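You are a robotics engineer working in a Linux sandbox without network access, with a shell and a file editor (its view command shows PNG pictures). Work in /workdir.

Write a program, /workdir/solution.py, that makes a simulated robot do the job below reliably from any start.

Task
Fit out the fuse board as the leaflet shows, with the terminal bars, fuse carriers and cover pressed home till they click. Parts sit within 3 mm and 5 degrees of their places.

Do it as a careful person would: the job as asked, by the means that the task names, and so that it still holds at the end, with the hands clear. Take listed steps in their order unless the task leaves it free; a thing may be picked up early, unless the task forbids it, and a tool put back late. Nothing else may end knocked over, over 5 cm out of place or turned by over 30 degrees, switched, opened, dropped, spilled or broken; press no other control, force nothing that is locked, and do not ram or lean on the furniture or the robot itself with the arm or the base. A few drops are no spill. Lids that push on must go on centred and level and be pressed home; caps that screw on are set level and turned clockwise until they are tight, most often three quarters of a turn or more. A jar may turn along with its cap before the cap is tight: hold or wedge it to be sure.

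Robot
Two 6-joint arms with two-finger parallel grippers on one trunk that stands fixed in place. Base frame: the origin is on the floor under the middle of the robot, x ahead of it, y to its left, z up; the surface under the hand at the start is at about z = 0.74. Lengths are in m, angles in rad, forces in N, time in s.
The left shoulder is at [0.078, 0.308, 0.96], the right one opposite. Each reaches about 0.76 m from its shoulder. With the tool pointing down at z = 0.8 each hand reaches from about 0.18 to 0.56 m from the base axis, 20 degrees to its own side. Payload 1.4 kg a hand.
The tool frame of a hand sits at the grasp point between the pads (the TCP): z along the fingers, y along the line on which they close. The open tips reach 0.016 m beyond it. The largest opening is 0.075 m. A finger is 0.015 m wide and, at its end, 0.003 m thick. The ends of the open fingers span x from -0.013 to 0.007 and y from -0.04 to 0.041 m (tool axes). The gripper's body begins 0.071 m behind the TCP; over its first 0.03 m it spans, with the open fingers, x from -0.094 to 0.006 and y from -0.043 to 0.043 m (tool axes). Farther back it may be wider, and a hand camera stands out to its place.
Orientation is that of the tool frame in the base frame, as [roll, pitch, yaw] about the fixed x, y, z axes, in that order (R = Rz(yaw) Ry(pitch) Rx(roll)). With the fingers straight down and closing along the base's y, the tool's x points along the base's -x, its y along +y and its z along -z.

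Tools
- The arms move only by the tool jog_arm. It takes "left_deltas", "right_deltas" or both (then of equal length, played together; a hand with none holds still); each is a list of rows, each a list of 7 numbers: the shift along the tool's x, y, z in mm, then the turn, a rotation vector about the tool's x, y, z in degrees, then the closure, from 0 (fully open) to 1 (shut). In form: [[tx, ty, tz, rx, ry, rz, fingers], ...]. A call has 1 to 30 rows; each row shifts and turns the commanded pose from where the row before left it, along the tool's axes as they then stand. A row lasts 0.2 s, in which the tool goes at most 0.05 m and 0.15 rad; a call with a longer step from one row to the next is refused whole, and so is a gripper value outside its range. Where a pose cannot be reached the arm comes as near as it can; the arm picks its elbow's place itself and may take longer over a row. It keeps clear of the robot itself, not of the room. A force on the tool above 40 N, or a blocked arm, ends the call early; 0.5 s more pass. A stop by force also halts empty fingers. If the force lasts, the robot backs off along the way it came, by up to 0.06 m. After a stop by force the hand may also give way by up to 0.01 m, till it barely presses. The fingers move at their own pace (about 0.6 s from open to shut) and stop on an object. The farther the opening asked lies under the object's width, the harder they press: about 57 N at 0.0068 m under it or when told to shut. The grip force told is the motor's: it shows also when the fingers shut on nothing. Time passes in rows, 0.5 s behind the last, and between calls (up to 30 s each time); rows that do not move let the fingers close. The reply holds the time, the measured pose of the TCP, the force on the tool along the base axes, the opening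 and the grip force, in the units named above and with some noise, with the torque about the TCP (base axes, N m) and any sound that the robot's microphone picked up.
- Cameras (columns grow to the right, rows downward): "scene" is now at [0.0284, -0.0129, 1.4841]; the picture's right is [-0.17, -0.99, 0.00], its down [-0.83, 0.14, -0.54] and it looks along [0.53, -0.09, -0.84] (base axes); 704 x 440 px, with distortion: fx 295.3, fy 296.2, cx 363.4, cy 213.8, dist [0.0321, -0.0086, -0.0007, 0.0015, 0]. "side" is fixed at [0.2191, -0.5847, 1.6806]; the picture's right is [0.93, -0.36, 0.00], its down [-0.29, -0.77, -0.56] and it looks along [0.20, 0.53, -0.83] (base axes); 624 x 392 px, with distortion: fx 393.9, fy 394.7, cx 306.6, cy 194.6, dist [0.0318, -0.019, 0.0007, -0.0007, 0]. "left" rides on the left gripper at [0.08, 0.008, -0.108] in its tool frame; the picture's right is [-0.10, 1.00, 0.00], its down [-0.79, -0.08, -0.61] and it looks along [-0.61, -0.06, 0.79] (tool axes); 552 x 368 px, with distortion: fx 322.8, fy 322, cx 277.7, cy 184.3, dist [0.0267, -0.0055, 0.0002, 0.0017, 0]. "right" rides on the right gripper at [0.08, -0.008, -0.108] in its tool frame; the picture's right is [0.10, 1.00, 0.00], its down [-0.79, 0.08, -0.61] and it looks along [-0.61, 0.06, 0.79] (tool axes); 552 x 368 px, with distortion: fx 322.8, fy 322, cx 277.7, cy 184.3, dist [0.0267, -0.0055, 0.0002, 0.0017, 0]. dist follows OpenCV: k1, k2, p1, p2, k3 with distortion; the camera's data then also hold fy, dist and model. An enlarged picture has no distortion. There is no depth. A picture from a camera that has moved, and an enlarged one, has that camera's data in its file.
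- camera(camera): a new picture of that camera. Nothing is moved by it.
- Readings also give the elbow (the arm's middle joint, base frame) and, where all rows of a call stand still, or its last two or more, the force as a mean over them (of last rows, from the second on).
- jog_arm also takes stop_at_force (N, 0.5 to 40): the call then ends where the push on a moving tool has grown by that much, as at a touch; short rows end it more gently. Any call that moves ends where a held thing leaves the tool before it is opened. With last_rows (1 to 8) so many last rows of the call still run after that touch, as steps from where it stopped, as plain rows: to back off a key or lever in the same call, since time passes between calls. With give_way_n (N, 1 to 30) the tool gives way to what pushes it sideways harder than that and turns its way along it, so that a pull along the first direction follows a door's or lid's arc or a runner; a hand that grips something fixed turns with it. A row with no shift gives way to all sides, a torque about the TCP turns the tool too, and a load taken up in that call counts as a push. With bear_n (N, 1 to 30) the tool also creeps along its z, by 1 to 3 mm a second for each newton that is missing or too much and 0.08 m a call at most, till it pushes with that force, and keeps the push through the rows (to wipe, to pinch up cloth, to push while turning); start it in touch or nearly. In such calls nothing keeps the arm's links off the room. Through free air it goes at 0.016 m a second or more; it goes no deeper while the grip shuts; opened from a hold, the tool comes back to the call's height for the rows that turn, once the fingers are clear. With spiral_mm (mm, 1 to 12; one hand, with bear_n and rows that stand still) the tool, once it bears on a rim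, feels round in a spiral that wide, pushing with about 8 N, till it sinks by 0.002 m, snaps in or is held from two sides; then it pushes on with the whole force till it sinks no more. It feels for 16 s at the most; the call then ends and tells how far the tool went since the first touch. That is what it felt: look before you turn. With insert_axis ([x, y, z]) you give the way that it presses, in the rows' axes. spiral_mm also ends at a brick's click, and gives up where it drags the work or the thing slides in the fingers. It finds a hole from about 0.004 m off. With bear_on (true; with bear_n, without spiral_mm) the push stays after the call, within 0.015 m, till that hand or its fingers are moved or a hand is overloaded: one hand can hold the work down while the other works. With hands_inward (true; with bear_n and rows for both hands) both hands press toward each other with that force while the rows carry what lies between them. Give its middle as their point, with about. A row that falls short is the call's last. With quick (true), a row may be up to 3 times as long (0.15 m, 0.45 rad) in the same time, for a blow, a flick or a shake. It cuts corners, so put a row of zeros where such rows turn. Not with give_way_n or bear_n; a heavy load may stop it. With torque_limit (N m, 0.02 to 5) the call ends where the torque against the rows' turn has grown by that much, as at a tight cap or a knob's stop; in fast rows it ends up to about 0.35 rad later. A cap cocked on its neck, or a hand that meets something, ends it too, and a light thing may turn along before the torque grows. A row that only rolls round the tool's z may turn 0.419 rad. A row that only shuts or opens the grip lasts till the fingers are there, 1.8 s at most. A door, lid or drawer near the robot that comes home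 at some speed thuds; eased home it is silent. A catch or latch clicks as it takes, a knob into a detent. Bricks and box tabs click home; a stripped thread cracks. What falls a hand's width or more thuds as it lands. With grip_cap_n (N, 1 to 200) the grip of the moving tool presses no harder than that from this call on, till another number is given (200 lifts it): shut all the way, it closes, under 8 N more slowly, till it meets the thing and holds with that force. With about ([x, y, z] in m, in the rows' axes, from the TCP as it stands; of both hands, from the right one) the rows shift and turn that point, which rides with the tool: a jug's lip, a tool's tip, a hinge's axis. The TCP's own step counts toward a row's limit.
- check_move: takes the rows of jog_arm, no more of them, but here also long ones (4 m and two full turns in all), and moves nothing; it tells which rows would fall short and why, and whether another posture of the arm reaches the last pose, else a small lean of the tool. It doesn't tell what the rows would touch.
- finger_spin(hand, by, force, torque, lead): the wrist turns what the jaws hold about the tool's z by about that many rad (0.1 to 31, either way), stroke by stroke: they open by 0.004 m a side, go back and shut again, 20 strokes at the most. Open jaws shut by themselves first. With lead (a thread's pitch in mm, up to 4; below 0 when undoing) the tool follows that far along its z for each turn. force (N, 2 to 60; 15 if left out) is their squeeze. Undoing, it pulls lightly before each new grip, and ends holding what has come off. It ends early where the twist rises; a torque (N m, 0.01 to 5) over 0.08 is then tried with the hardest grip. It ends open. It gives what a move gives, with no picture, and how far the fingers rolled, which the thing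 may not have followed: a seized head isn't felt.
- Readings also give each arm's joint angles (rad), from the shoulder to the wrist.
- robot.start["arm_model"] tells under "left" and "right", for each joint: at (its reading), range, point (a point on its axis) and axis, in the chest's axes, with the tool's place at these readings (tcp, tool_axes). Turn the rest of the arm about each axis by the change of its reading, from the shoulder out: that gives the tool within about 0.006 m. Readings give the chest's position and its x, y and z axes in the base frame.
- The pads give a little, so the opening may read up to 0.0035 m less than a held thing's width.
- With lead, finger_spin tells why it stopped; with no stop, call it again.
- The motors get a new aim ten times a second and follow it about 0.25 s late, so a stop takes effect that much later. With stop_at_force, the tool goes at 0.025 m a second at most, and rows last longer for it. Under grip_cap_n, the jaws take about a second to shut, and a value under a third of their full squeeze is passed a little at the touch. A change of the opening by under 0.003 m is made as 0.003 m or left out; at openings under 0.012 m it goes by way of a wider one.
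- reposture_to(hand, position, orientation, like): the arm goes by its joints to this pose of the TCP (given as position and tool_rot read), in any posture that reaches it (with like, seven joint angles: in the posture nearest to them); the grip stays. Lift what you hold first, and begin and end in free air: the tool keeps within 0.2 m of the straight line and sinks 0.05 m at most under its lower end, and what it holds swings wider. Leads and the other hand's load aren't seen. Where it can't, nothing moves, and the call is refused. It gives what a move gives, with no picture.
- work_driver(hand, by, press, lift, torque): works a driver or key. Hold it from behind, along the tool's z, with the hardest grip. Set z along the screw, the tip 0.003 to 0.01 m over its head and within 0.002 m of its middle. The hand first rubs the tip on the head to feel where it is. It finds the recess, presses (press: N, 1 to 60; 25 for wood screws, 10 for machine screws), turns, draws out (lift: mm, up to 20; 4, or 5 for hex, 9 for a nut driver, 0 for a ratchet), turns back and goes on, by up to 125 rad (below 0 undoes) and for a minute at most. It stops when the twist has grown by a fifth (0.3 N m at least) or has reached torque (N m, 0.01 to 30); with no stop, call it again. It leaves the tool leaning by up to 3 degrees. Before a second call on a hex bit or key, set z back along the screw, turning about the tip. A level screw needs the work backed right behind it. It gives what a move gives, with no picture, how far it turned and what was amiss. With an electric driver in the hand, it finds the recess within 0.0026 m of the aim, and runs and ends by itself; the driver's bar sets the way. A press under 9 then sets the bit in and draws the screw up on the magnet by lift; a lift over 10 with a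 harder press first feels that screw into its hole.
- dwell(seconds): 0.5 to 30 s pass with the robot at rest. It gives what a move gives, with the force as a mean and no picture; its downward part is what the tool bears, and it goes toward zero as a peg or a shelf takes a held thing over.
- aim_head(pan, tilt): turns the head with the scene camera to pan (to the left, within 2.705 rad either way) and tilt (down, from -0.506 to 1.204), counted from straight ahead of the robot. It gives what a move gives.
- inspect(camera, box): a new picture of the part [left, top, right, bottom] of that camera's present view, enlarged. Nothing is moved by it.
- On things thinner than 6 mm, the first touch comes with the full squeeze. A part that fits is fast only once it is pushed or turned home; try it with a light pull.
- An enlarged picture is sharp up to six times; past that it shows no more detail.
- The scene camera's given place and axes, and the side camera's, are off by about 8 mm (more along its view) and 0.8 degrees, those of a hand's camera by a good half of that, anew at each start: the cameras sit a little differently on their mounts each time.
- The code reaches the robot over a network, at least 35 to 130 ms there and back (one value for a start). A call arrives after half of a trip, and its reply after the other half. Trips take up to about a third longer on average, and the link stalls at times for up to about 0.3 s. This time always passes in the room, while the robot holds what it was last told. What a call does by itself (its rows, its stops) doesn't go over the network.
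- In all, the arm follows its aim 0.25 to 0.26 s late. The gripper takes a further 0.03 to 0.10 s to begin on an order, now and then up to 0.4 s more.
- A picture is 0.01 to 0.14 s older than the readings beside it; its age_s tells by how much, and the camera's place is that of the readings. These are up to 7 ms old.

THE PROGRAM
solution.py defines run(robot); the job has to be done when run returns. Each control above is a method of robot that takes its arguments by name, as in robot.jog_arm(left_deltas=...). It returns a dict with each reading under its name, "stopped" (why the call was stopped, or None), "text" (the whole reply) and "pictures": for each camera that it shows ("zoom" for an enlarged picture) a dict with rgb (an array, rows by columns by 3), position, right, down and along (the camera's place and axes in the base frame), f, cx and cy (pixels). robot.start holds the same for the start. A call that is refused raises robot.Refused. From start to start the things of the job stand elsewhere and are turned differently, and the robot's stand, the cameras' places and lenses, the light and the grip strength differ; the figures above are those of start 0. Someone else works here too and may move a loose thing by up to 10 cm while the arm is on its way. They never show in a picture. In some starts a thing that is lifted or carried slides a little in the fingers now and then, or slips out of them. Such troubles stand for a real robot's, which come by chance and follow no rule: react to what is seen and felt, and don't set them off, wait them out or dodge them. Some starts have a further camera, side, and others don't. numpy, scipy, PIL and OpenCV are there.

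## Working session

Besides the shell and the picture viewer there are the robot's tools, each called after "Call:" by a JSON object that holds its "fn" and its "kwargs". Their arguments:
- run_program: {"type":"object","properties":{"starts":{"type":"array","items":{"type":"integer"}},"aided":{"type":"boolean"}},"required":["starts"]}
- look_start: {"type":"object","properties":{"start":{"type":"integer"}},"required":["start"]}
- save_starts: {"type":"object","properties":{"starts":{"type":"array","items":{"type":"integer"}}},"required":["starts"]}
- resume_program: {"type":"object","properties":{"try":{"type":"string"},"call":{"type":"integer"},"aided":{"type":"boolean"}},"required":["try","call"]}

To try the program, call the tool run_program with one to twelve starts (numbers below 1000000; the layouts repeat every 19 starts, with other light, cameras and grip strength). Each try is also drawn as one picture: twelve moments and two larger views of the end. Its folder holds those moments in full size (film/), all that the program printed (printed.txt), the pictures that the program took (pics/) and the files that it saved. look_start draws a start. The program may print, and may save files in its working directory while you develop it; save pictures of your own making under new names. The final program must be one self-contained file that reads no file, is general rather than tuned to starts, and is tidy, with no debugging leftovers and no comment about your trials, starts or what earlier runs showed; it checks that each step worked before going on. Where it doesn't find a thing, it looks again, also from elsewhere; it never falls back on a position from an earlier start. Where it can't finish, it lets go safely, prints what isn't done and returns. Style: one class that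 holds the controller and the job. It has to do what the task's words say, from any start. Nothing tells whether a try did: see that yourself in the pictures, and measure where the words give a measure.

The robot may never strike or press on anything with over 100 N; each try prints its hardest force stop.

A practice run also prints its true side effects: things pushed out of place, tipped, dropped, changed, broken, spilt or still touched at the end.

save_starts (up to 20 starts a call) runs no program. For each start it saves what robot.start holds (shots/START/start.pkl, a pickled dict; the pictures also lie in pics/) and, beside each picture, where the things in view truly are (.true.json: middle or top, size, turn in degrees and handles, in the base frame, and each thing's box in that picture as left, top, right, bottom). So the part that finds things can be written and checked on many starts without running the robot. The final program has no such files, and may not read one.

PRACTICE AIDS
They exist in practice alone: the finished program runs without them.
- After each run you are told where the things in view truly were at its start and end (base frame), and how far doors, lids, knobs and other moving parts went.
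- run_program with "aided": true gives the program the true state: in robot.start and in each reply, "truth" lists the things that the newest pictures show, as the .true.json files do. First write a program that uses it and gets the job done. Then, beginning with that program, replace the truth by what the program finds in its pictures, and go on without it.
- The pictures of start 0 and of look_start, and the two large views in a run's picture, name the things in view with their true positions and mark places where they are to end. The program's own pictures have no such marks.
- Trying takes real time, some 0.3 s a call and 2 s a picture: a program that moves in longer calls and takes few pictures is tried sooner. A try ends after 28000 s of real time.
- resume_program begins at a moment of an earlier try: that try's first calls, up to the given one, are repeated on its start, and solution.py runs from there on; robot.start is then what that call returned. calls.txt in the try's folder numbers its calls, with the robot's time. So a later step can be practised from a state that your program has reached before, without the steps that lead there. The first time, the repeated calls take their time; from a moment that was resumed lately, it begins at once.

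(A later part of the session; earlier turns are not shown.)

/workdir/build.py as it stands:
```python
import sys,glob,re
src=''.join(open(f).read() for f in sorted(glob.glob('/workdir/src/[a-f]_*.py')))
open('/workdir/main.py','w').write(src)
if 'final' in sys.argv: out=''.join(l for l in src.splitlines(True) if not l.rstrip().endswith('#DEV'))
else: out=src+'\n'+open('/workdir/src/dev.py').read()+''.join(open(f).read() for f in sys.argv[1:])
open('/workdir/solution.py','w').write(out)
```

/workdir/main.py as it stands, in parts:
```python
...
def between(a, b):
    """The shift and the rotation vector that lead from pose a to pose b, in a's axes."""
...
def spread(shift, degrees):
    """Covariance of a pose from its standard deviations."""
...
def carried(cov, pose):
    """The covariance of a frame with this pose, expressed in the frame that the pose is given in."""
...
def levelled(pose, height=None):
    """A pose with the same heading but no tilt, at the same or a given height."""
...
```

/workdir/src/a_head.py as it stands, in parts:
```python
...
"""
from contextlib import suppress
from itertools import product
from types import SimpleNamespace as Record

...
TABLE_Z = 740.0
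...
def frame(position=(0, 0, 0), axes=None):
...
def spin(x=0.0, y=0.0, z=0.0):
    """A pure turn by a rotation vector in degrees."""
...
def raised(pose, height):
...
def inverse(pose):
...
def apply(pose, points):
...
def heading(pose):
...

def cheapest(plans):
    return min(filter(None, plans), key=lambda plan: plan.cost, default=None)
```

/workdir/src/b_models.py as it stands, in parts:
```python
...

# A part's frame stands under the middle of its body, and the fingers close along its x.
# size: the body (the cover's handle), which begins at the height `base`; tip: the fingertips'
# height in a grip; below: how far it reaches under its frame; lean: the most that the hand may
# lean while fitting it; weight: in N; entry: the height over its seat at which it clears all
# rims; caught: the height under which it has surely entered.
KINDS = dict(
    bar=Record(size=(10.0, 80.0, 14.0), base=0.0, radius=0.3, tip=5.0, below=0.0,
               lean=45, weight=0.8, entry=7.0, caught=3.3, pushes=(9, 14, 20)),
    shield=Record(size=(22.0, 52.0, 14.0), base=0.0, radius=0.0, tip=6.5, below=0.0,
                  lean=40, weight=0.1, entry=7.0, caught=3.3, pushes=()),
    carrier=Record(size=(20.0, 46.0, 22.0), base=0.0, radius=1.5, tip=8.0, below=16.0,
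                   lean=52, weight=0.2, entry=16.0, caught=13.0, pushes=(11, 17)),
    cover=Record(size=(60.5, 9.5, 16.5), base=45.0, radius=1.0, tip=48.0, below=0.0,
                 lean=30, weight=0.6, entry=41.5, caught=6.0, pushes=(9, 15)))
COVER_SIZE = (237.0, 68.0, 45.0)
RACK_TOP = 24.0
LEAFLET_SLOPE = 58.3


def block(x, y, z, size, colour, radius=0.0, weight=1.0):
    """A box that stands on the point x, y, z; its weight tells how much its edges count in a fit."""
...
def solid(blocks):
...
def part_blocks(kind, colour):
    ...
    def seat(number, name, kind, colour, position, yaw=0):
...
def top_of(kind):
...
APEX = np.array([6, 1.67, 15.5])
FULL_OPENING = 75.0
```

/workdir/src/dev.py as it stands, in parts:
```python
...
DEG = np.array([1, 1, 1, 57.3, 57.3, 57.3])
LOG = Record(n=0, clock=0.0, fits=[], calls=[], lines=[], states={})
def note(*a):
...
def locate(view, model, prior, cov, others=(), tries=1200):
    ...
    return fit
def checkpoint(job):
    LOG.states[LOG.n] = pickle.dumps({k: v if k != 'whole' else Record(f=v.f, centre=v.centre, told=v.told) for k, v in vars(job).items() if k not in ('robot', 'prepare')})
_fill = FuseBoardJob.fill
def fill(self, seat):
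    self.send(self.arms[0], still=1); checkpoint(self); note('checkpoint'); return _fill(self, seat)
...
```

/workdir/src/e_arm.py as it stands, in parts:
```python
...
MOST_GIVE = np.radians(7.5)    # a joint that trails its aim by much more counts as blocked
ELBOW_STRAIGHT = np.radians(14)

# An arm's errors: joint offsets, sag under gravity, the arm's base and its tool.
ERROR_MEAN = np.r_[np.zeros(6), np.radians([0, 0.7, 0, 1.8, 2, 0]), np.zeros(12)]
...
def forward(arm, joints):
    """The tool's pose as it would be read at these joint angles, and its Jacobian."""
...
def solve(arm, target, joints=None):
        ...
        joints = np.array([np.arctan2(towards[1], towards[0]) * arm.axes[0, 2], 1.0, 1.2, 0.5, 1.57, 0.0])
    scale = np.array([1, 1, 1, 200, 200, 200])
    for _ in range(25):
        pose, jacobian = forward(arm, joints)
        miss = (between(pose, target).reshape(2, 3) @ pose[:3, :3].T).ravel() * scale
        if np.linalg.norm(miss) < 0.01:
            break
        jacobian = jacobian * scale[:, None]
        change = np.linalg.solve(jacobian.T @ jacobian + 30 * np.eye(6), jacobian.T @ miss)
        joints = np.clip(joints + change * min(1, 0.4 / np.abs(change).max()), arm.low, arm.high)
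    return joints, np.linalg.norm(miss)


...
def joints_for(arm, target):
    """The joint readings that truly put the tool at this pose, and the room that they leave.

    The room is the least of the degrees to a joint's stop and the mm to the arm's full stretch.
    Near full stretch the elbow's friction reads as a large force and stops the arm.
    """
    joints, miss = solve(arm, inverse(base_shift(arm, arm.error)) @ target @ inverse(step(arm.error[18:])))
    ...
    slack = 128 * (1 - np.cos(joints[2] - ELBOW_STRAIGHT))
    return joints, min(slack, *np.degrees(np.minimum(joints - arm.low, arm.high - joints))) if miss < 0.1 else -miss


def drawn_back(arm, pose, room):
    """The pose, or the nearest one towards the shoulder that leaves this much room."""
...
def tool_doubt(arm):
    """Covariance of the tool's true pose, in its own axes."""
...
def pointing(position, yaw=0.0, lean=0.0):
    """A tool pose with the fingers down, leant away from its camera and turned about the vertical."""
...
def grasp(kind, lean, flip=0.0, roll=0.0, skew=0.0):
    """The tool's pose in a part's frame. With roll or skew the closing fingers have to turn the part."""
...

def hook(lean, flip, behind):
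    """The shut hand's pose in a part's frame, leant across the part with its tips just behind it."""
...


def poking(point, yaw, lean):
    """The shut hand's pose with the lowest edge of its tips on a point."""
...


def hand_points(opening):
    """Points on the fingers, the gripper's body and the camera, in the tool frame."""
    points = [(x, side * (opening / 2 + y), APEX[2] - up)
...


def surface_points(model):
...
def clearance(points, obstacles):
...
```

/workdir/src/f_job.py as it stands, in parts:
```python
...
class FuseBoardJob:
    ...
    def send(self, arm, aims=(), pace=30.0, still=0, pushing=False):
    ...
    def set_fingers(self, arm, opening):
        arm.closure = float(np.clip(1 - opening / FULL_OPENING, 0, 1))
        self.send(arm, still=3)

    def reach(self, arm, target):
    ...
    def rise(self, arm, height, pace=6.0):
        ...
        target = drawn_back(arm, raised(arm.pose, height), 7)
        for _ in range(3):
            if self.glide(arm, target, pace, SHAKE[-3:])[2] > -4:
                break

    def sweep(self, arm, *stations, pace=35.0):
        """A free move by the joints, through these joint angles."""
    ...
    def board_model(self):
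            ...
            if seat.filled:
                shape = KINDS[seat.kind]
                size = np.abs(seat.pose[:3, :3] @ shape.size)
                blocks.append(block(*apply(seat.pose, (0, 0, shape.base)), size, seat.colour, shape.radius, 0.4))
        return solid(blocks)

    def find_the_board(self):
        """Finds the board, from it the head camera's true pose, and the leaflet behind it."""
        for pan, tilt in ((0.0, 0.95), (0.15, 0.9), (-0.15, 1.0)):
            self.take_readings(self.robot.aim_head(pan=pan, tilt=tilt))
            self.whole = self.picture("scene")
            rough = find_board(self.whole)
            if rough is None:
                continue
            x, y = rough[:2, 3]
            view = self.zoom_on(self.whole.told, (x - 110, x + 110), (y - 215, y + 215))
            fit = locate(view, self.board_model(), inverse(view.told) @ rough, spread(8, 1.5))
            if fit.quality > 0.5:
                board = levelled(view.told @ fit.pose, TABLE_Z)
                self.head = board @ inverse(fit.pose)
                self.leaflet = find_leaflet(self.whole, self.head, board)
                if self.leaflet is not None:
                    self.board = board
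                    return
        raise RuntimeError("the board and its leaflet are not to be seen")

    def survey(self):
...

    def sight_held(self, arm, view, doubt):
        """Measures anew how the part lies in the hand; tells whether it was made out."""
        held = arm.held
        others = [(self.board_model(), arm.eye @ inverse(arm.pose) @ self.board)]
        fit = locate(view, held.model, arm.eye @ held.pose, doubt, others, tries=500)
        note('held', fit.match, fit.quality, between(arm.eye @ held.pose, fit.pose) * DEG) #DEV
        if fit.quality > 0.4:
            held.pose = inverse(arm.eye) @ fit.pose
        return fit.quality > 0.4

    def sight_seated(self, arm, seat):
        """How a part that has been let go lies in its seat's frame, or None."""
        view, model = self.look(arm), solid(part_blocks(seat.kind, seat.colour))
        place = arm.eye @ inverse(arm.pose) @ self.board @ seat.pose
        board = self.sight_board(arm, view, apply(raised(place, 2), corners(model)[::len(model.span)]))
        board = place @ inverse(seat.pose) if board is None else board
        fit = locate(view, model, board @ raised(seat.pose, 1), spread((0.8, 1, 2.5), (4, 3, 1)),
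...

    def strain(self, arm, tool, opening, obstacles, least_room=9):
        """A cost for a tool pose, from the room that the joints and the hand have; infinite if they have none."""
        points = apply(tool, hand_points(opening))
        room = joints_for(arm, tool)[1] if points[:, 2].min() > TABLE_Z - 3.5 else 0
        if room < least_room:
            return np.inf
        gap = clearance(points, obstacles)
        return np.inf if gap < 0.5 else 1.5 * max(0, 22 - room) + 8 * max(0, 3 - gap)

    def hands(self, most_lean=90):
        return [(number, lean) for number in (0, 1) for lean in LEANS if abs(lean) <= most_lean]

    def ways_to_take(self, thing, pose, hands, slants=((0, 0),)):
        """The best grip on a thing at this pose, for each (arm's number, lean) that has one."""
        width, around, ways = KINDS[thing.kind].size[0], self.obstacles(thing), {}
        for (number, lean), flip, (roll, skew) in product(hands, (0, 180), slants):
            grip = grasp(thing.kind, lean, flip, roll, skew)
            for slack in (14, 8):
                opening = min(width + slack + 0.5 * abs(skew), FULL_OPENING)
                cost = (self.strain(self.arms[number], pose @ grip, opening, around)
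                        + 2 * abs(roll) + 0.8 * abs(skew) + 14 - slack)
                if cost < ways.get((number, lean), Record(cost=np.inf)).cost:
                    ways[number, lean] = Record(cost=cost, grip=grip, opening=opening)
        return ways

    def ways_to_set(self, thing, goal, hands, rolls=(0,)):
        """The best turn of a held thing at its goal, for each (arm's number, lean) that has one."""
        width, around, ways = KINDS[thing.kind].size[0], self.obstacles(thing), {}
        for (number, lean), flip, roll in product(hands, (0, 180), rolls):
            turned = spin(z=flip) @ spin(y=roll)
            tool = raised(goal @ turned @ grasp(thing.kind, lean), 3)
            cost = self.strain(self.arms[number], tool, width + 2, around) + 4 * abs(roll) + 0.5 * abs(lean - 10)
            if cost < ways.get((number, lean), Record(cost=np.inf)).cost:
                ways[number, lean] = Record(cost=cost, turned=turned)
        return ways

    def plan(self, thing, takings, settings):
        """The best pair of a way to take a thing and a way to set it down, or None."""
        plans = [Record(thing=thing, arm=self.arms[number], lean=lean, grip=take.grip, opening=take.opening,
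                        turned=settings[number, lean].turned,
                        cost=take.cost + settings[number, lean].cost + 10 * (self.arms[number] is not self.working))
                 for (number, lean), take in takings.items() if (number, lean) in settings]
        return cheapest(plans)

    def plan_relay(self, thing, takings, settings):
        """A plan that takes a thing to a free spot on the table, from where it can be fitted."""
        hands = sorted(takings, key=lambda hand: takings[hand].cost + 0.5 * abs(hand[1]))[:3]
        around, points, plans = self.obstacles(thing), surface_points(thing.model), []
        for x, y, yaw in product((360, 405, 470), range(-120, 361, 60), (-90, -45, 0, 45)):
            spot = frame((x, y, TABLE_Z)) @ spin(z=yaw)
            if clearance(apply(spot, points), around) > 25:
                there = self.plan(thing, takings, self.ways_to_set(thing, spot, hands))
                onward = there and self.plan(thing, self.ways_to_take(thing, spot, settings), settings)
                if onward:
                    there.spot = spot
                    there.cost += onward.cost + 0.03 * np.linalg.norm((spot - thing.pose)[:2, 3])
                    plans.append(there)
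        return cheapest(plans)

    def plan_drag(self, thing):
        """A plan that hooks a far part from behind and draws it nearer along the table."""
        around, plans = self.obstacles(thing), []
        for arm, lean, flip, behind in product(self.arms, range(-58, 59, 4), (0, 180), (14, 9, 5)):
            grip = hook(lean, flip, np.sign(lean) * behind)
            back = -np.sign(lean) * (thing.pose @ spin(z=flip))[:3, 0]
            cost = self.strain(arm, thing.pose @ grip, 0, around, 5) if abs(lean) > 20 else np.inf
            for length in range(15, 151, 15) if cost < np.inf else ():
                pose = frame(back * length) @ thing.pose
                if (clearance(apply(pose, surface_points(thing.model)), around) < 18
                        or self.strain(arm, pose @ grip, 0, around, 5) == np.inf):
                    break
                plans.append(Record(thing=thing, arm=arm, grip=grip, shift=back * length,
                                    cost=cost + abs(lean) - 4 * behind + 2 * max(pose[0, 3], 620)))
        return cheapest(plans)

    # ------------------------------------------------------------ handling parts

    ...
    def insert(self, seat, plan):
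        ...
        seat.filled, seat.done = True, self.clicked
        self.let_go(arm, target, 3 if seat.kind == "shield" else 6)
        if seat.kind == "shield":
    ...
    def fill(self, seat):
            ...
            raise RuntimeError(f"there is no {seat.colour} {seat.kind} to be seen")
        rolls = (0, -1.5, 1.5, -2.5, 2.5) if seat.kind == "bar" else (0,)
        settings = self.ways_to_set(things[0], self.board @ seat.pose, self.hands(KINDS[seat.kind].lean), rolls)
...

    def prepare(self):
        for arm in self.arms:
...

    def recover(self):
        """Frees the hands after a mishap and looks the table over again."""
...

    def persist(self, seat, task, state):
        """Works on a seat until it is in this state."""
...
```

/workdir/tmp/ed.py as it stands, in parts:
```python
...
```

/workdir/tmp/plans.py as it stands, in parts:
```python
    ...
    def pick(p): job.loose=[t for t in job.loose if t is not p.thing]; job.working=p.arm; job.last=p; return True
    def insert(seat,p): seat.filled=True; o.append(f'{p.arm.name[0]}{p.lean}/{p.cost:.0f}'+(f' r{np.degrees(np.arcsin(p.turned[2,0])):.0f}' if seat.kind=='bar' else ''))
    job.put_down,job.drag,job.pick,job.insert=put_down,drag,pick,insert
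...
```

```bash
cd /workdir && python3 - <<'E'
import sys; sys.path.insert(0,'tmp')
from ed import *
sub('a_head.py','from contextlib import suppress\n','from contextlib import suppress\nfrom functools import cache\n')
block('b_models.py','# A part\'s frame stands','COVER_SIZE','''# A part's frame stands under the middle of its body, and the fingers close along its x.
# size: the body (the cover's handle), which begins at the height `base`; below: how far it
# reaches under its frame; weight: in N; tip: the fingertips' height in a grip; rolls, skews: by
# how much the closing fingers may have to tip and turn it; lean, tilts: the most that the hand
# may lean and how the part may be tilted while it is fitted; entry: the height over its seat at
# which it clears all rims; caught: the height under which it has surely entered; pushes: in N.
KINDS = dict(
    bar=Record(size=(10.0, 80.0, 14.0), base=0.0, below=0.0, radius=0.3, weight=0.8,
               tip=5.0, rolls=(8, 14, 20), skews=(20, 35, 50), lean=35, tilts=(4, 8, 12),
               entry=7.0, caught=3.3, pushes=()),
    shield=Record(size=(22.0, 52.0, 14.0), base=0.0, below=0.0, radius=0.0, weight=0.1,
                  tip=6.5, rolls=(), skews=(15, 30), lean=40, tilts=(),
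                  entry=7.0, caught=3.3, pushes=()),
    carrier=Record(size=(20.0, 46.0, 22.0), base=0.0, below=16.0, radius=1.5, weight=0.2,
                   tip=8.0, rolls=(), skews=(), lean=52, tilts=(),
                   entry=16.0, caught=13.0, pushes=(11, 17)),
    cover=Record(size=(60.5, 9.5, 16.5), base=45.0, below=0.0, radius=1.0, weight=0.6,
                 tip=48.0, rolls=(), skews=(), lean=30, tilts=(),
                 entry=41.5, caught=6.0, pushes=(9, 15)))
''')
sub('e_arm.py','''    scale = np.array([1, 1, 1, 200, 200, 200])
    for _ in range(25):''','''    scale, misses = np.array([1, 1, 1, 200, 200, 200]), [np.inf] * 2
    for _ in range(25):''')
sub('e_arm.py','''        if np.linalg.norm(miss) < 0.01:
            break
''','''        misses.append(np.linalg.norm(miss))
        if misses[-1] < 0.01 or 0.99 < misses[-1] / misses[-3] < 1.01:
            break
''')
sub('e_arm.py','return joints, np.linalg.norm(miss)\n','return joints, misses[-1]\n')
sub('e_arm.py','''    The room is the least of the degrees to a joint's stop and the mm to the arm's full stretch.
    Near full stretch the elbow's friction reads as a large force and stops the arm.
''','''    The room is the distance in mm to the arm's full stretch, or less if a joint is near its stop.
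    Near full stretch the elbow's friction reads as a large force and stops the arm.
''')
sub('e_arm.py','min(slack, *np.degrees(np.minimum(joints - arm.low, arm.high - joints)))','min(slack, *85 * np.minimum(joints - arm.low, arm.high - joints))')
block('e_arm.py','def hook(','def poking','''@cache
def opening_for(kind, lean, roll, skew, slack):
    """The opening at which the fingers pass beside a part with this much to spare."""
    part = [(solid(part_blocks(kind, "white")[:1]), inverse(grasp(kind, lean, 0, roll, skew)))]
    openings = np.arange(KINDS[kind].size[0] + slack, FULL_OPENING, 2)
    return next((opening for opening in openings if clearance(hand_points(opening), part) > 0.4 * slack), FULL_OPENING)


def hook(kind, lean, flip, beyond):
    """The shut hand's pose in a part's frame: leant across the part, its tips beyond the far upper edge."""
    pose, side = spin(y=-lean) @ pointing((0, 0, 0), 90), np.sign(lean)
    touch = apply(pose, (0, side * (3 + 0.18 * beyond), APEX[2] - beyond))
    return spin(z=flip) @ frame((side * KINDS[kind].size[0] / 2, 0, top_of(kind)) - touch) @ pose


''')
sub('e_arm.py','def hand_points(opening):','@cache\ndef hand_points(opening):')
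sub('a_head.py','def cheapest(plans):','''def both_ways(angles):
    return (0, *(sign * angle for angle in angles for sign in (-1, 1)))


def cheapest(plans):''')
block('f_job.py','LEANS =','DOWN =','LEANS = (-35, -30, -25, -20, -10, 0, 10, 15, 20, 25, 30, 35, 40, 44, 48, 52, 56, 60, 64)\n')
block('f_job.py','    def strain(','    def plan(self','''    def strain(self, arm, tool, opening, obstacles, least_room=9):
        """A cost for a tool pose, from the room that the joints and the hand have; infinite if they have none."""
        points = apply(tool, hand_points(opening))
        if points[:, 2].min() < TABLE_Z - 3.5 or np.linalg.norm(apply(tool, WRIST) - arm.points[0]) > WRIST_REACH:
            return np.inf
        room = joints_for(arm, raised(tool, 10))[1]
        gap = clearance(points, obstacles) if room > least_room else 0
        return np.inf if gap < 0.5 else 2 * max(0, 22 - room) + 8 * max(0, 3 - gap)

    def hands(self, most_lean=90):
        return [(number, lean) for number in (0, 1) for lean in LEANS if abs(lean) <= most_lean]

    def ways_to_take(self, thing, pose, hands, slanted=True):
        """The best grip on a thing at this pose, for each (arm's number, lean) that has one."""
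        shape, around, ways = KINDS[thing.kind], self.obstacles(thing), {}
        skews = [skew for skew in both_ways(shape.skews * slanted)
                 if not skew or clearance(apply(pose @ spin(z=skew), surface_points(thing.model)), around) > 4]
        for hand, roll, skew, flip, slack in product(hands, both_ways(shape.rolls * slanted), skews, (0, 180), (14, 8)):
            cost, best = 1.5 * abs(roll) + 0.7 * abs(skew) + 14 - slack, ways.get(hand, Record(cost=np.inf))
            if cost < best.cost:
                grip = grasp(thing.kind, hand[1], flip, roll, skew)
                opening = opening_for(thing.kind, hand[1], roll, skew, slack)
                cost += self.strain(self.arms[hand[0]], pose @ grip, opening, around)
                if cost < best.cost:
                    ways[hand] = Record(cost=cost, grip=grip, opening=opening, roll=roll, skew=skew)
        return ways

    def ways_to_set(self, thing, goal, hands, tilts=()):
        """The best turn of a held thing at its goal, for each (arm's number, lean) that has one."""
        width, around, ways = KINDS[thing.kind].size[0], self.obstacles(thing), {}
        for (number, lean), flip, tilt in product(hands, (0, 180), both_ways(tilts)):
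            turned = spin(z=flip) @ frame((-0.06 * tilt, 0, 0.09 * abs(tilt))) @ spin(y=tilt)
            tool = raised(goal @ turned @ grasp(thing.kind, lean), 3)
            cost = self.strain(self.arms[number], tool, width + 2, around) + 1.5 * abs(tilt) + 0.5 * abs(lean - 5)
            if cost < ways.get((number, lean), Record(cost=np.inf)).cost:
                ways[number, lean] = Record(cost=cost, turned=turned)
        return ways

''')
block('f_job.py','    def plan(self','    # ------------------------------------------------------------ handling','''    def plan(self, thing, takings, settings):
        """The best pair of a way to take a thing and a way to set it down, or None."""
        return cheapest(Record(thing=thing, arm=self.arms[number], lean=lean, take=take,
                               turned=settings[number, lean].turned,
                               cost=take.cost + settings[number, lean].cost + 10 * (self.arms[number] is not self.working))
                        for (number, lean), take in takings.items() if (number, lean) in settings)

    def plan_relay(self, thing, takings, settings):
        """A plan that takes a thing to a free spot on the table, from where it can be fitted."""
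        hands = sorted(takings, key=lambda hand: takings[hand].cost + 0.5 * abs(hand[1]))[:3]
        around, points, plans = self.obstacles(thing), surface_points(thing.model), []
        for x, y, yaw in product((360, 405, 470), range(-120, 361, 60), (-90, -45, 0, 45)):
            spot = frame((x, y, TABLE_Z)) @ spin(z=yaw)
            if clearance(apply(spot, points), around) > 25:
                there = self.plan(thing, takings, self.ways_to_set(thing, spot, hands))
                onward = there and self.plan(thing, self.ways_to_take(thing, spot, settings, False), settings)
                if onward:
                    there.spot = spot
                    there.cost += onward.cost + 0.03 * np.linalg.norm((spot - thing.pose)[:2, 3])
                    plans.append(there)
        return cheapest(plans)

    def plan_drag(self, thing):
        """A plan that hooks a far part from behind and draws it nearer along the table."""
        around, plans = self.obstacles(thing), []
        for arm, lean, flip, beyond in product(self.arms, range(-58, 59, 4), (0, 180), (10, 7, 4)):
            grip = hook(thing.kind, lean, flip, beyond)
            back = -np.sign(lean) * (thing.pose @ spin(z=flip))[:3, 0]
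            cost = self.strain(arm, thing.pose @ grip, 0, around, 4) if abs(lean) > 20 else np.inf
            for length in range(15, 151, 15) if cost < np.inf else ():
                pose = frame(back * length) @ thing.pose
                if (clearance(apply(pose, surface_points(thing.model)), around) < 18
                        or self.strain(arm, pose @ grip, 0, around, 4) == np.inf):
                    break
                plans.append(Record(thing=thing, arm=arm, grip=grip, shift=back * length,
                                    cost=cost + 0.5 * abs(lean) - 3 * beyond + max(pose[0, 3], 660) + 0.1 * length))
        return cheapest(plans)

''')
block('f_job.py','        rolls = (0, -1.5','    def prepare','''        shape = KINDS[seat.kind]
        settings = self.ways_to_set(things[0], self.board @ seat.pose, self.hands(shape.lean), shape.tilts)
        for _ in range(6):
            plan = cheapest(self.plan(thing, self.ways_to_take(thing, thing.pose, settings), settings)
                            for thing in things)
            if plan:
                note('==', seat.name, plan.arm.name, plan.lean, plan.take.roll, plan.take.skew, plan.take.opening, plan.cost) #DEV
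                if self.pick(plan):
                    return self.insert(seat, plan)
                continue
            takings = [self.ways_to_take(thing, thing.pose, self.hands()) for thing in things]
            plan = cheapest(self.plan_relay(thing, ways, settings) for thing, ways in zip(things, takings) if ways)
            if plan:
                note('== relay', plan.thing.pose[:2, 3], plan.arm.name, plan.lean, plan.take.roll, plan.take.skew, plan.take.opening, plan.cost, plan.spot[:2, 3], heading(plan.spot)) #DEV
                if self.pick(plan):
                    self.put_down(plan.arm, plan.spot @ plan.turned)
                continue
            plan = cheapest(self.plan_drag(thing) for thing in things)
            if not plan:
                break
            note('== drag', plan.thing.pose[:2, 3], plan.arm.name, plan.shift) #DEV
            self.drag(plan)
        raise RuntimeError(f"the {seat.colour} {seat.kind} cannot be got at")

''')
sub('e_arm.py','ELBOW_STRAIGHT = np.radians(14)\n','ELBOW_STRAIGHT = np.radians(14)\nWRIST, WRIST_REACH = (-44, 0, -185), 640.0    # the wrist in the tool frame, and a bound on its reach\n')
E
python3 build.py; python3 - <<'E'
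import sys; sys.path.insert(0,'tmp')
from plans import *
job=setup(0); arm=job.arms[1]; arm.error=ERROR_MEAN*0
print(apply(inverse(arm.home),arm.points[3:]), arm.axes[3:]@arm.home[:3,:3])
rng=np.random.default_rng(0); best=0
for i in range(3000):
    q=rng.uniform(arm.low,arm.high); q[2]=np.radians(28); p=forward(arm,q)[0]
    if p[2,2]<-0.3 and 735<p[2,3]<850: best=max(best,np.linalg.norm(apply(p,WRIST)-arm.points[0]))
print(best)
for l in (30,-30): 
    g=hook('bar',l,0,7); print(apply(g,(0,0,15.5)),g[:3,2]*100, clearance(apply(g,hand_points(0)),[(solid(part_blocks('bar','brass')),np.eye(4))]))
print([opening_for('bar',l,r,s,14) for l,r,s in ((0,0,0),(30,20,0),(30,0,20),(30,0,35),(40,0,50),(40,14,50),(40,-14,50))],opening_for('cover',20,0,0,14),opening_for('carrier',20,0,0,14))
E
```

```text
[[ -44.   -0. -240.]
 [ -82.   12. -166.]
 [ -44.   -0. -131.]] [[ 0.  1. -0.]
 [ 1. -0.  0.]
 [ 0. -0.  1.]]
585.770979546407
[12.  0. 10.] [ 50.   0. -87.] 0.7760254037844359
[-12.   0.  10.] [-50.   0. -87.] 0.7760254037844359
[np.float64(24.0), np.float64(28.0), np.float64(30.0), np.float64(40.0), np.float64(58.0), np.float64(54.0), np.float64(56.0)] 74.5 34.0
```

```bash
cd /workdir && sed -i 's/WRIST, WRIST_REACH = (-44, 0, -185), 640.0/WRIST, WRIST_REACH = (-44, 0, -166), 615.0/' src/e_arm.py && python3 - <<'E'
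import sys; sys.path.insert(0,'tmp')
from ed import *
block('f_job.py','    def pick(','    def let_go','''    def pick(self, plan):
        """Takes a part and lifts it; gives False if, seen from near, it calls for another plan."""
        arm, thing, take, shape = plan.arm, plan.thing, plan.take, KINDS[plan.thing.kind]
        over = top_of(thing.kind) - shape.tip + 9
        self.approach(arm, drawn_back(arm, raised(thing.pose @ take.grip, over + 16), 9), take.opening)
        pose = self.find_again(arm, thing)
        if self.strain(arm, pose @ take.grip, take.opening, [], 6) == np.inf:
            return False
        self.settle(arm, drawn_back(arm, raised(pose @ take.grip, over), 5), 2.0)
        pose = self.sight_loose(arm, thing, pose, spread(1.5, (0.4, 0.4, 2)))
        miss = self.settle(arm, pose @ take.grip, 1.2, pace=3, rounds=4)
        if miss[2] > 3:
            raise RuntimeError(f"the fingers do not get down beside the {thing.colour} {thing.kind}")
        self.set_fingers(arm, 0)
        note('gripped', miss, arm.opening) #DEV
        if not shape.size[0] - 4 < arm.opening < shape.size[0] + 4:
            self.set_fingers(arm, max(take.opening, arm.opening + 6))
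            raise RuntimeError(f"the fingers missed the {thing.colour} {thing.kind}")
        self.loose = [other for other in self.loose if other is not thing]
        held = inverse(frame(miss @ pose[:3, :3] * (0, 1, 1)) @ grasp(thing.kind, plan.lean))
        arm.held = Record(thing=thing, pose=held, origin=pose @ take.grip @ held,
                          model=solid(part_blocks(thing.kind, thing.colour)))
        self.send(arm, [self.command(arm, drawn_back(arm, raised(arm.pose, shape.below + rise), 5))
                        for rise in (3, 8, 14, 22)], pace=5)
        doubt = spread((0.7, 2.5 + abs(take.skew) / 10, 2.5), (4, 1 + abs(take.roll) / 2, 1 + abs(take.skew) / 10))
        if not self.sight_held(arm, self.look(arm), doubt):
            raise RuntimeError(f"the {thing.colour} {thing.kind} does not lie well in the hand")
        return True

''')
block('f_job.py','    def find_again','    def sight_held','''    def find_again(self, arm, thing):
        """A first sight of a loose part from the hand, near where it was last seen."""
        doubt = carried(tool_doubt(arm), inverse(thing.pose) @ arm.pose) + spread((3, 3, 1), (0.3, 0.3, 5))
        pose = self.sight_loose(arm, thing, thing.pose, doubt)
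        thing.pose = levelled(pose, thing.pose[2, 3])
        return pose

''')
block('f_job.py','    def drag(','    def line_up','''    def drag(self, plan):
        """Hooks a part from behind with the shut fingers and draws it along the table."""
        arm, thing = plan.arm, plan.thing
        self.approach(arm, drawn_back(arm, raised(thing.pose @ plan.grip, 30), 11), 0)
        pose = self.find_again(arm, thing)
        if self.strain(arm, pose @ plan.grip, 0, [], 2.5) == np.inf:
            return
        self.settle(arm, raised(pose @ plan.grip, 14), 2.0)
        target = self.sight_loose(arm, thing, pose, spread(1.5, (0.4, 0.4, 2))) @ plan.grip
        note('hooked', self.glide(arm, target, pace=3)) #DEV
        self.send(arm, [self.command(arm, frame(plan.shift * share) @ target, 1.5) for share in np.linspace(0, 1, 8)],
                  pace=6)
        note('dragged', (arm.pose - target)[:3, 3], arm.force) #DEV
        self.rise(arm, 30)
        thing.pose = frame(plan.shift) @ thing.pose
        self.find_again(arm, thing)

''')
E
python3 build.py; sed -i "s/g=p.grip; return.*/t=getattr(p,'take',p); g=t.grip; return f'{p.arm.name[0]} {getattr(p,\"lean\",0)} r{np.degrees(np.arcsin(abs(g[2,1]))):.0f} s{getattr(t,\"skew\",0)} room{joints_for(p.arm,p.thing.pose@g)[1]:.0f} c{p.cost:.0f}'/; s/o.append(f'{p.arm.name\[0\]}{p.lean}\/{p.cost:.0f}'+(f' r{/o.append(f'{p.arm.name[0]}{p.lean}\/{p.cost:.0f}'+(f' r{p.take.roll} s{p.take.skew} t{/" tmp/plans.py
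python3 - <<'E'
import sys; sys.path.insert(0,'/workdir/tmp')
from plans import *
job=setup(0); arm=job.arms[1]; arm.error=ERROR_MEAN*0
rng=np.random.default_rng(0); best=0
for i in range(6000):
    q=rng.uniform(arm.low,arm.high); q[2]=np.radians(28); p=forward(arm,q)[0]
    if p[2,2]<-0.3 and 735<p[2,3]<850: best=max(best,np.linalg.norm(apply(p,WRIST)-arm.points[0]))
print(best)
E
cat > tmp/pp.sh <<'E'
cd /workdir; export OMP_NUM_THREADS=1 OPENBLAS_NUM_THREADS=1
python3 tmp/plans.py 0 1 2 3 4 5 6 7 8 $@ > tmp/p1.txt & python3 tmp/plans.py 9 10 11 12 13 14 15 16 17 18 $@ > tmp/p2.txt; wait; cat tmp/p1.txt tmp/p2.txt
E
bash tmp/pp.sh bar
```

```text
601.6365542201373
0 [relay [ 642. -402.] r -10 r14 s0 room20 c91 to [ 405. -120.] 0] l35/37 r0 s0 t-8 r35/89 r-20 s-20 t12 t=14
1 [relay [ 634. -231.] r -10 r14 s0 room22 c77 to [ 360. -120.] -45] l-20/29 r0 s0 t4 [DRAG [ 774. -260.] r 0 r58 s0 room6 c700 by [-120.    1.]] r-35/86 r14 s-20 t-8 t=9
2 [relay [ 595. -272.] r 0 r14 s0 room29 c80 to [ 360. -120.] -90] l25/38 r0 s0 t-12 r35/93 r20 s0 t12 t=12
3 [relay [ 614. -252.] r 0 r8 s0 room24 c82 to [360. -60.] -45] l-30/48 r0 s0 t12 r30/40 r0 s0 t12 t=8
4 [relay [ 682. -205.] r 25 r20 s0 room22 c102 to [ 405. -120.] -90] l30/42 r0 s0 t-12 r35/91 r-20 s-20 t12 t=11
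5 [relay [ 609. -296.] r 25 r0 s0 room25 c60 to [ 405. -120.] -90] l25/32 r0 s0 t-8 r35/77 r-20 s0 t12 t=13
6 [relay [ 706. -378.] r 44 r13 s20 room29 c114 to [ 405. -120.] 0] l35/38 r0 s0 t-8 r35/99 r-20 s-20 t12 t=13
7 [relay [ 686. -211.] r -10 r20 s0 room12 c113 to [ 405. -120.] 0] l30/34 r0 s0 t-8 [DRAG [ 749. -360.] r 0 r50 s0 room27 c664 by [-89.  14.]] r30/70 r-20 s0 t12 t=12
8 [relay [ 663. -260.] r 0 r20 s0 room22 c95 to [360. -60.] -45] l-20/40 r0 s0 t12 [DRAG [ 752. -274.] r 0 r50 s0 room28 c680 by [-75.   7.]] r35/89 r-20 s0 t12 t=10
9 [relay [ 648. -162.] r 40 r0 s-20 room25 c87 to [405. -60.] 0] l25/38 r0 s0 t-12 r35/98 r-20 s-35 t12 t=13
10 [relay [ 650. -311.] r 0 r20 s0 room29 c91 to [ 360. -120.] -90] l25/38 r0 s0 t-12 r30/71 r-20 s0 t12 t=10
11 [relay [ 551. -277.] r 10 r0 s0 room28 c59 to [ 405. -120.] 0] l25/40 r0 s0 t-12 r35/78 r8 s0 t12 t=12
12 [relay [ 568. -286.] r 0 r0 s0 room26 c57 to [360. -60.] -45] l-10/36 r0 s0 t12 r-35/56 r0 s0 t-8 t=7
13 [relay [ 588. -249.] r 0 r8 s0 room23 c66 to [ 405. -120.] 0] l30/34 r0 s0 t-8 r-30/52 r8 s0 t-8 t=9
14 [relay [ 651. -232.] r 0 r20 s0 room22 c93 to [ 405. -120.] 0] l30/40 r0 s0 t-12 r35/69 r14 s0 t12 t=13
15 [relay [ 565. -288.] r 0 r0 s0 room25 c62 to [360. -60.] -45] l-20/41 r0 s0 t12 r35/73 r20 s0 t12 t=9
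16 [relay [ 722. -251.] r 48 r0 s50 room18 c117 to [ 360. -120.] -45] l-25/31 r0 s0 t4 [DRAG [ 756. -354.] r 0 r58 s0 room15 c697 by [-87.  23.]] r35/91 r-20 s0 t12 t=9
17 [relay [ 665. -257.] r -10 r20 s0 room14 c107 to [ 405. -120.] 0] l30/35 r0 s0 t-8 r35/140 r20 s20 t12 t=13
18 [relay [ 682. -173.] r 44 r20 s0 room24 c107 to [ 360. -120.] -90] l25/38 r0 s0 t-12 r35/110 r20 s35 t12 t=11
```

```bash
cd /workdir && python3 - <<'E'
import sys; sys.path.insert(0,'tmp')
from ed import *
sub('b_models.py','entry=7.0, caught=3.3, pushes=()),\n    shield','entry=7.0, caught=3.3, pushes=(), release=10),\n    shield')
sub('b_models.py','entry=7.0, caught=3.3, pushes=()),\n    carrier','entry=7.0, caught=3.3, pushes=(), release=3),\n    carrier')
sub('b_models.py','pushes=(11, 17))','pushes=(11, 17), release=6)')
sub('b_models.py','pushes=(9, 15))','pushes=(9, 15), release=6)')
sub('b_models.py','entered; pushes: in N.\n','entered; pushes: in N;\n# release: how far the fingers open beside it in its seat.\n')
sub('f_job.py','self.let_go(arm, target, 3 if seat.kind == "shield" else 6)','self.let_go(arm, target, shape.release)')
sub('f_job.py','''        self.send(arm, still=3)
''','''        for _ in range(3):
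            with suppress(RuntimeError):
                return self.send(arm, still=3)
        raise RuntimeError(f"the {arm.name} fingers do not move")
''')
block('f_job.py','    def sight_held','    def sight_seated','''    def sight_held(self, arm, view, doubt):
        """Measures anew how the part lies in the hand, where it may have slid; tells whether it was made out."""
        held, fits = arm.held, []
        others = [(self.board_model(), arm.eye @ inverse(arm.pose) @ self.board)]
        for cov in (doubt, doubt + spread((0.3, 5, 4), (9, 1, 1))):
            fits.append(locate(view, held.model, arm.eye @ held.pose, cov, others, tries=500))
            fit = fits[-1] #DEV
            note('held', fit.match, fit.quality, between(arm.eye @ held.pose, fit.pose) * DEG) #DEV
            if fits[-1].quality > 0.8:
                break
        fit = fits[-1] if fits[-1].quality > fits[0].quality + 0.08 else fits[0]
        if fit.quality > 0.4:
            held.pose = inverse(arm.eye) @ fit.pose
        return fit.quality > 0.4

''')
block('f_job.py','    def recover','    def persist','''    def retreat(self, arm):
        """Lifts the hand clear, also through the stops that friction causes at full stretch."""
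        target = drawn_back(arm, raised(arm.pose, 30), 16)
        for _ in range(6):
            with suppress(RuntimeError):
                self.glide(arm, target, 6, [0])
                return

    def recover(self):
        """Frees the hands after a mishap and looks the table over again."""
        arm = self.working
        if arm is not None:
            self.retreat(arm)
            if arm.held is not None and arm.opening > KINDS[arm.held.thing.kind].size[0] - 4:
                self.put_down(arm, arm.held.origin)
            arm.held = None
        self.survey()

''')
sub('dev.py','''def checkpoint(job):''','''def checkpoint(job):
    open('notes.txt', 'w').write('\\n'.join(LOG.lines) + '\\n')''')
E
python3 build.py; python3 -c "import solution"
```

```text
(no output)
```

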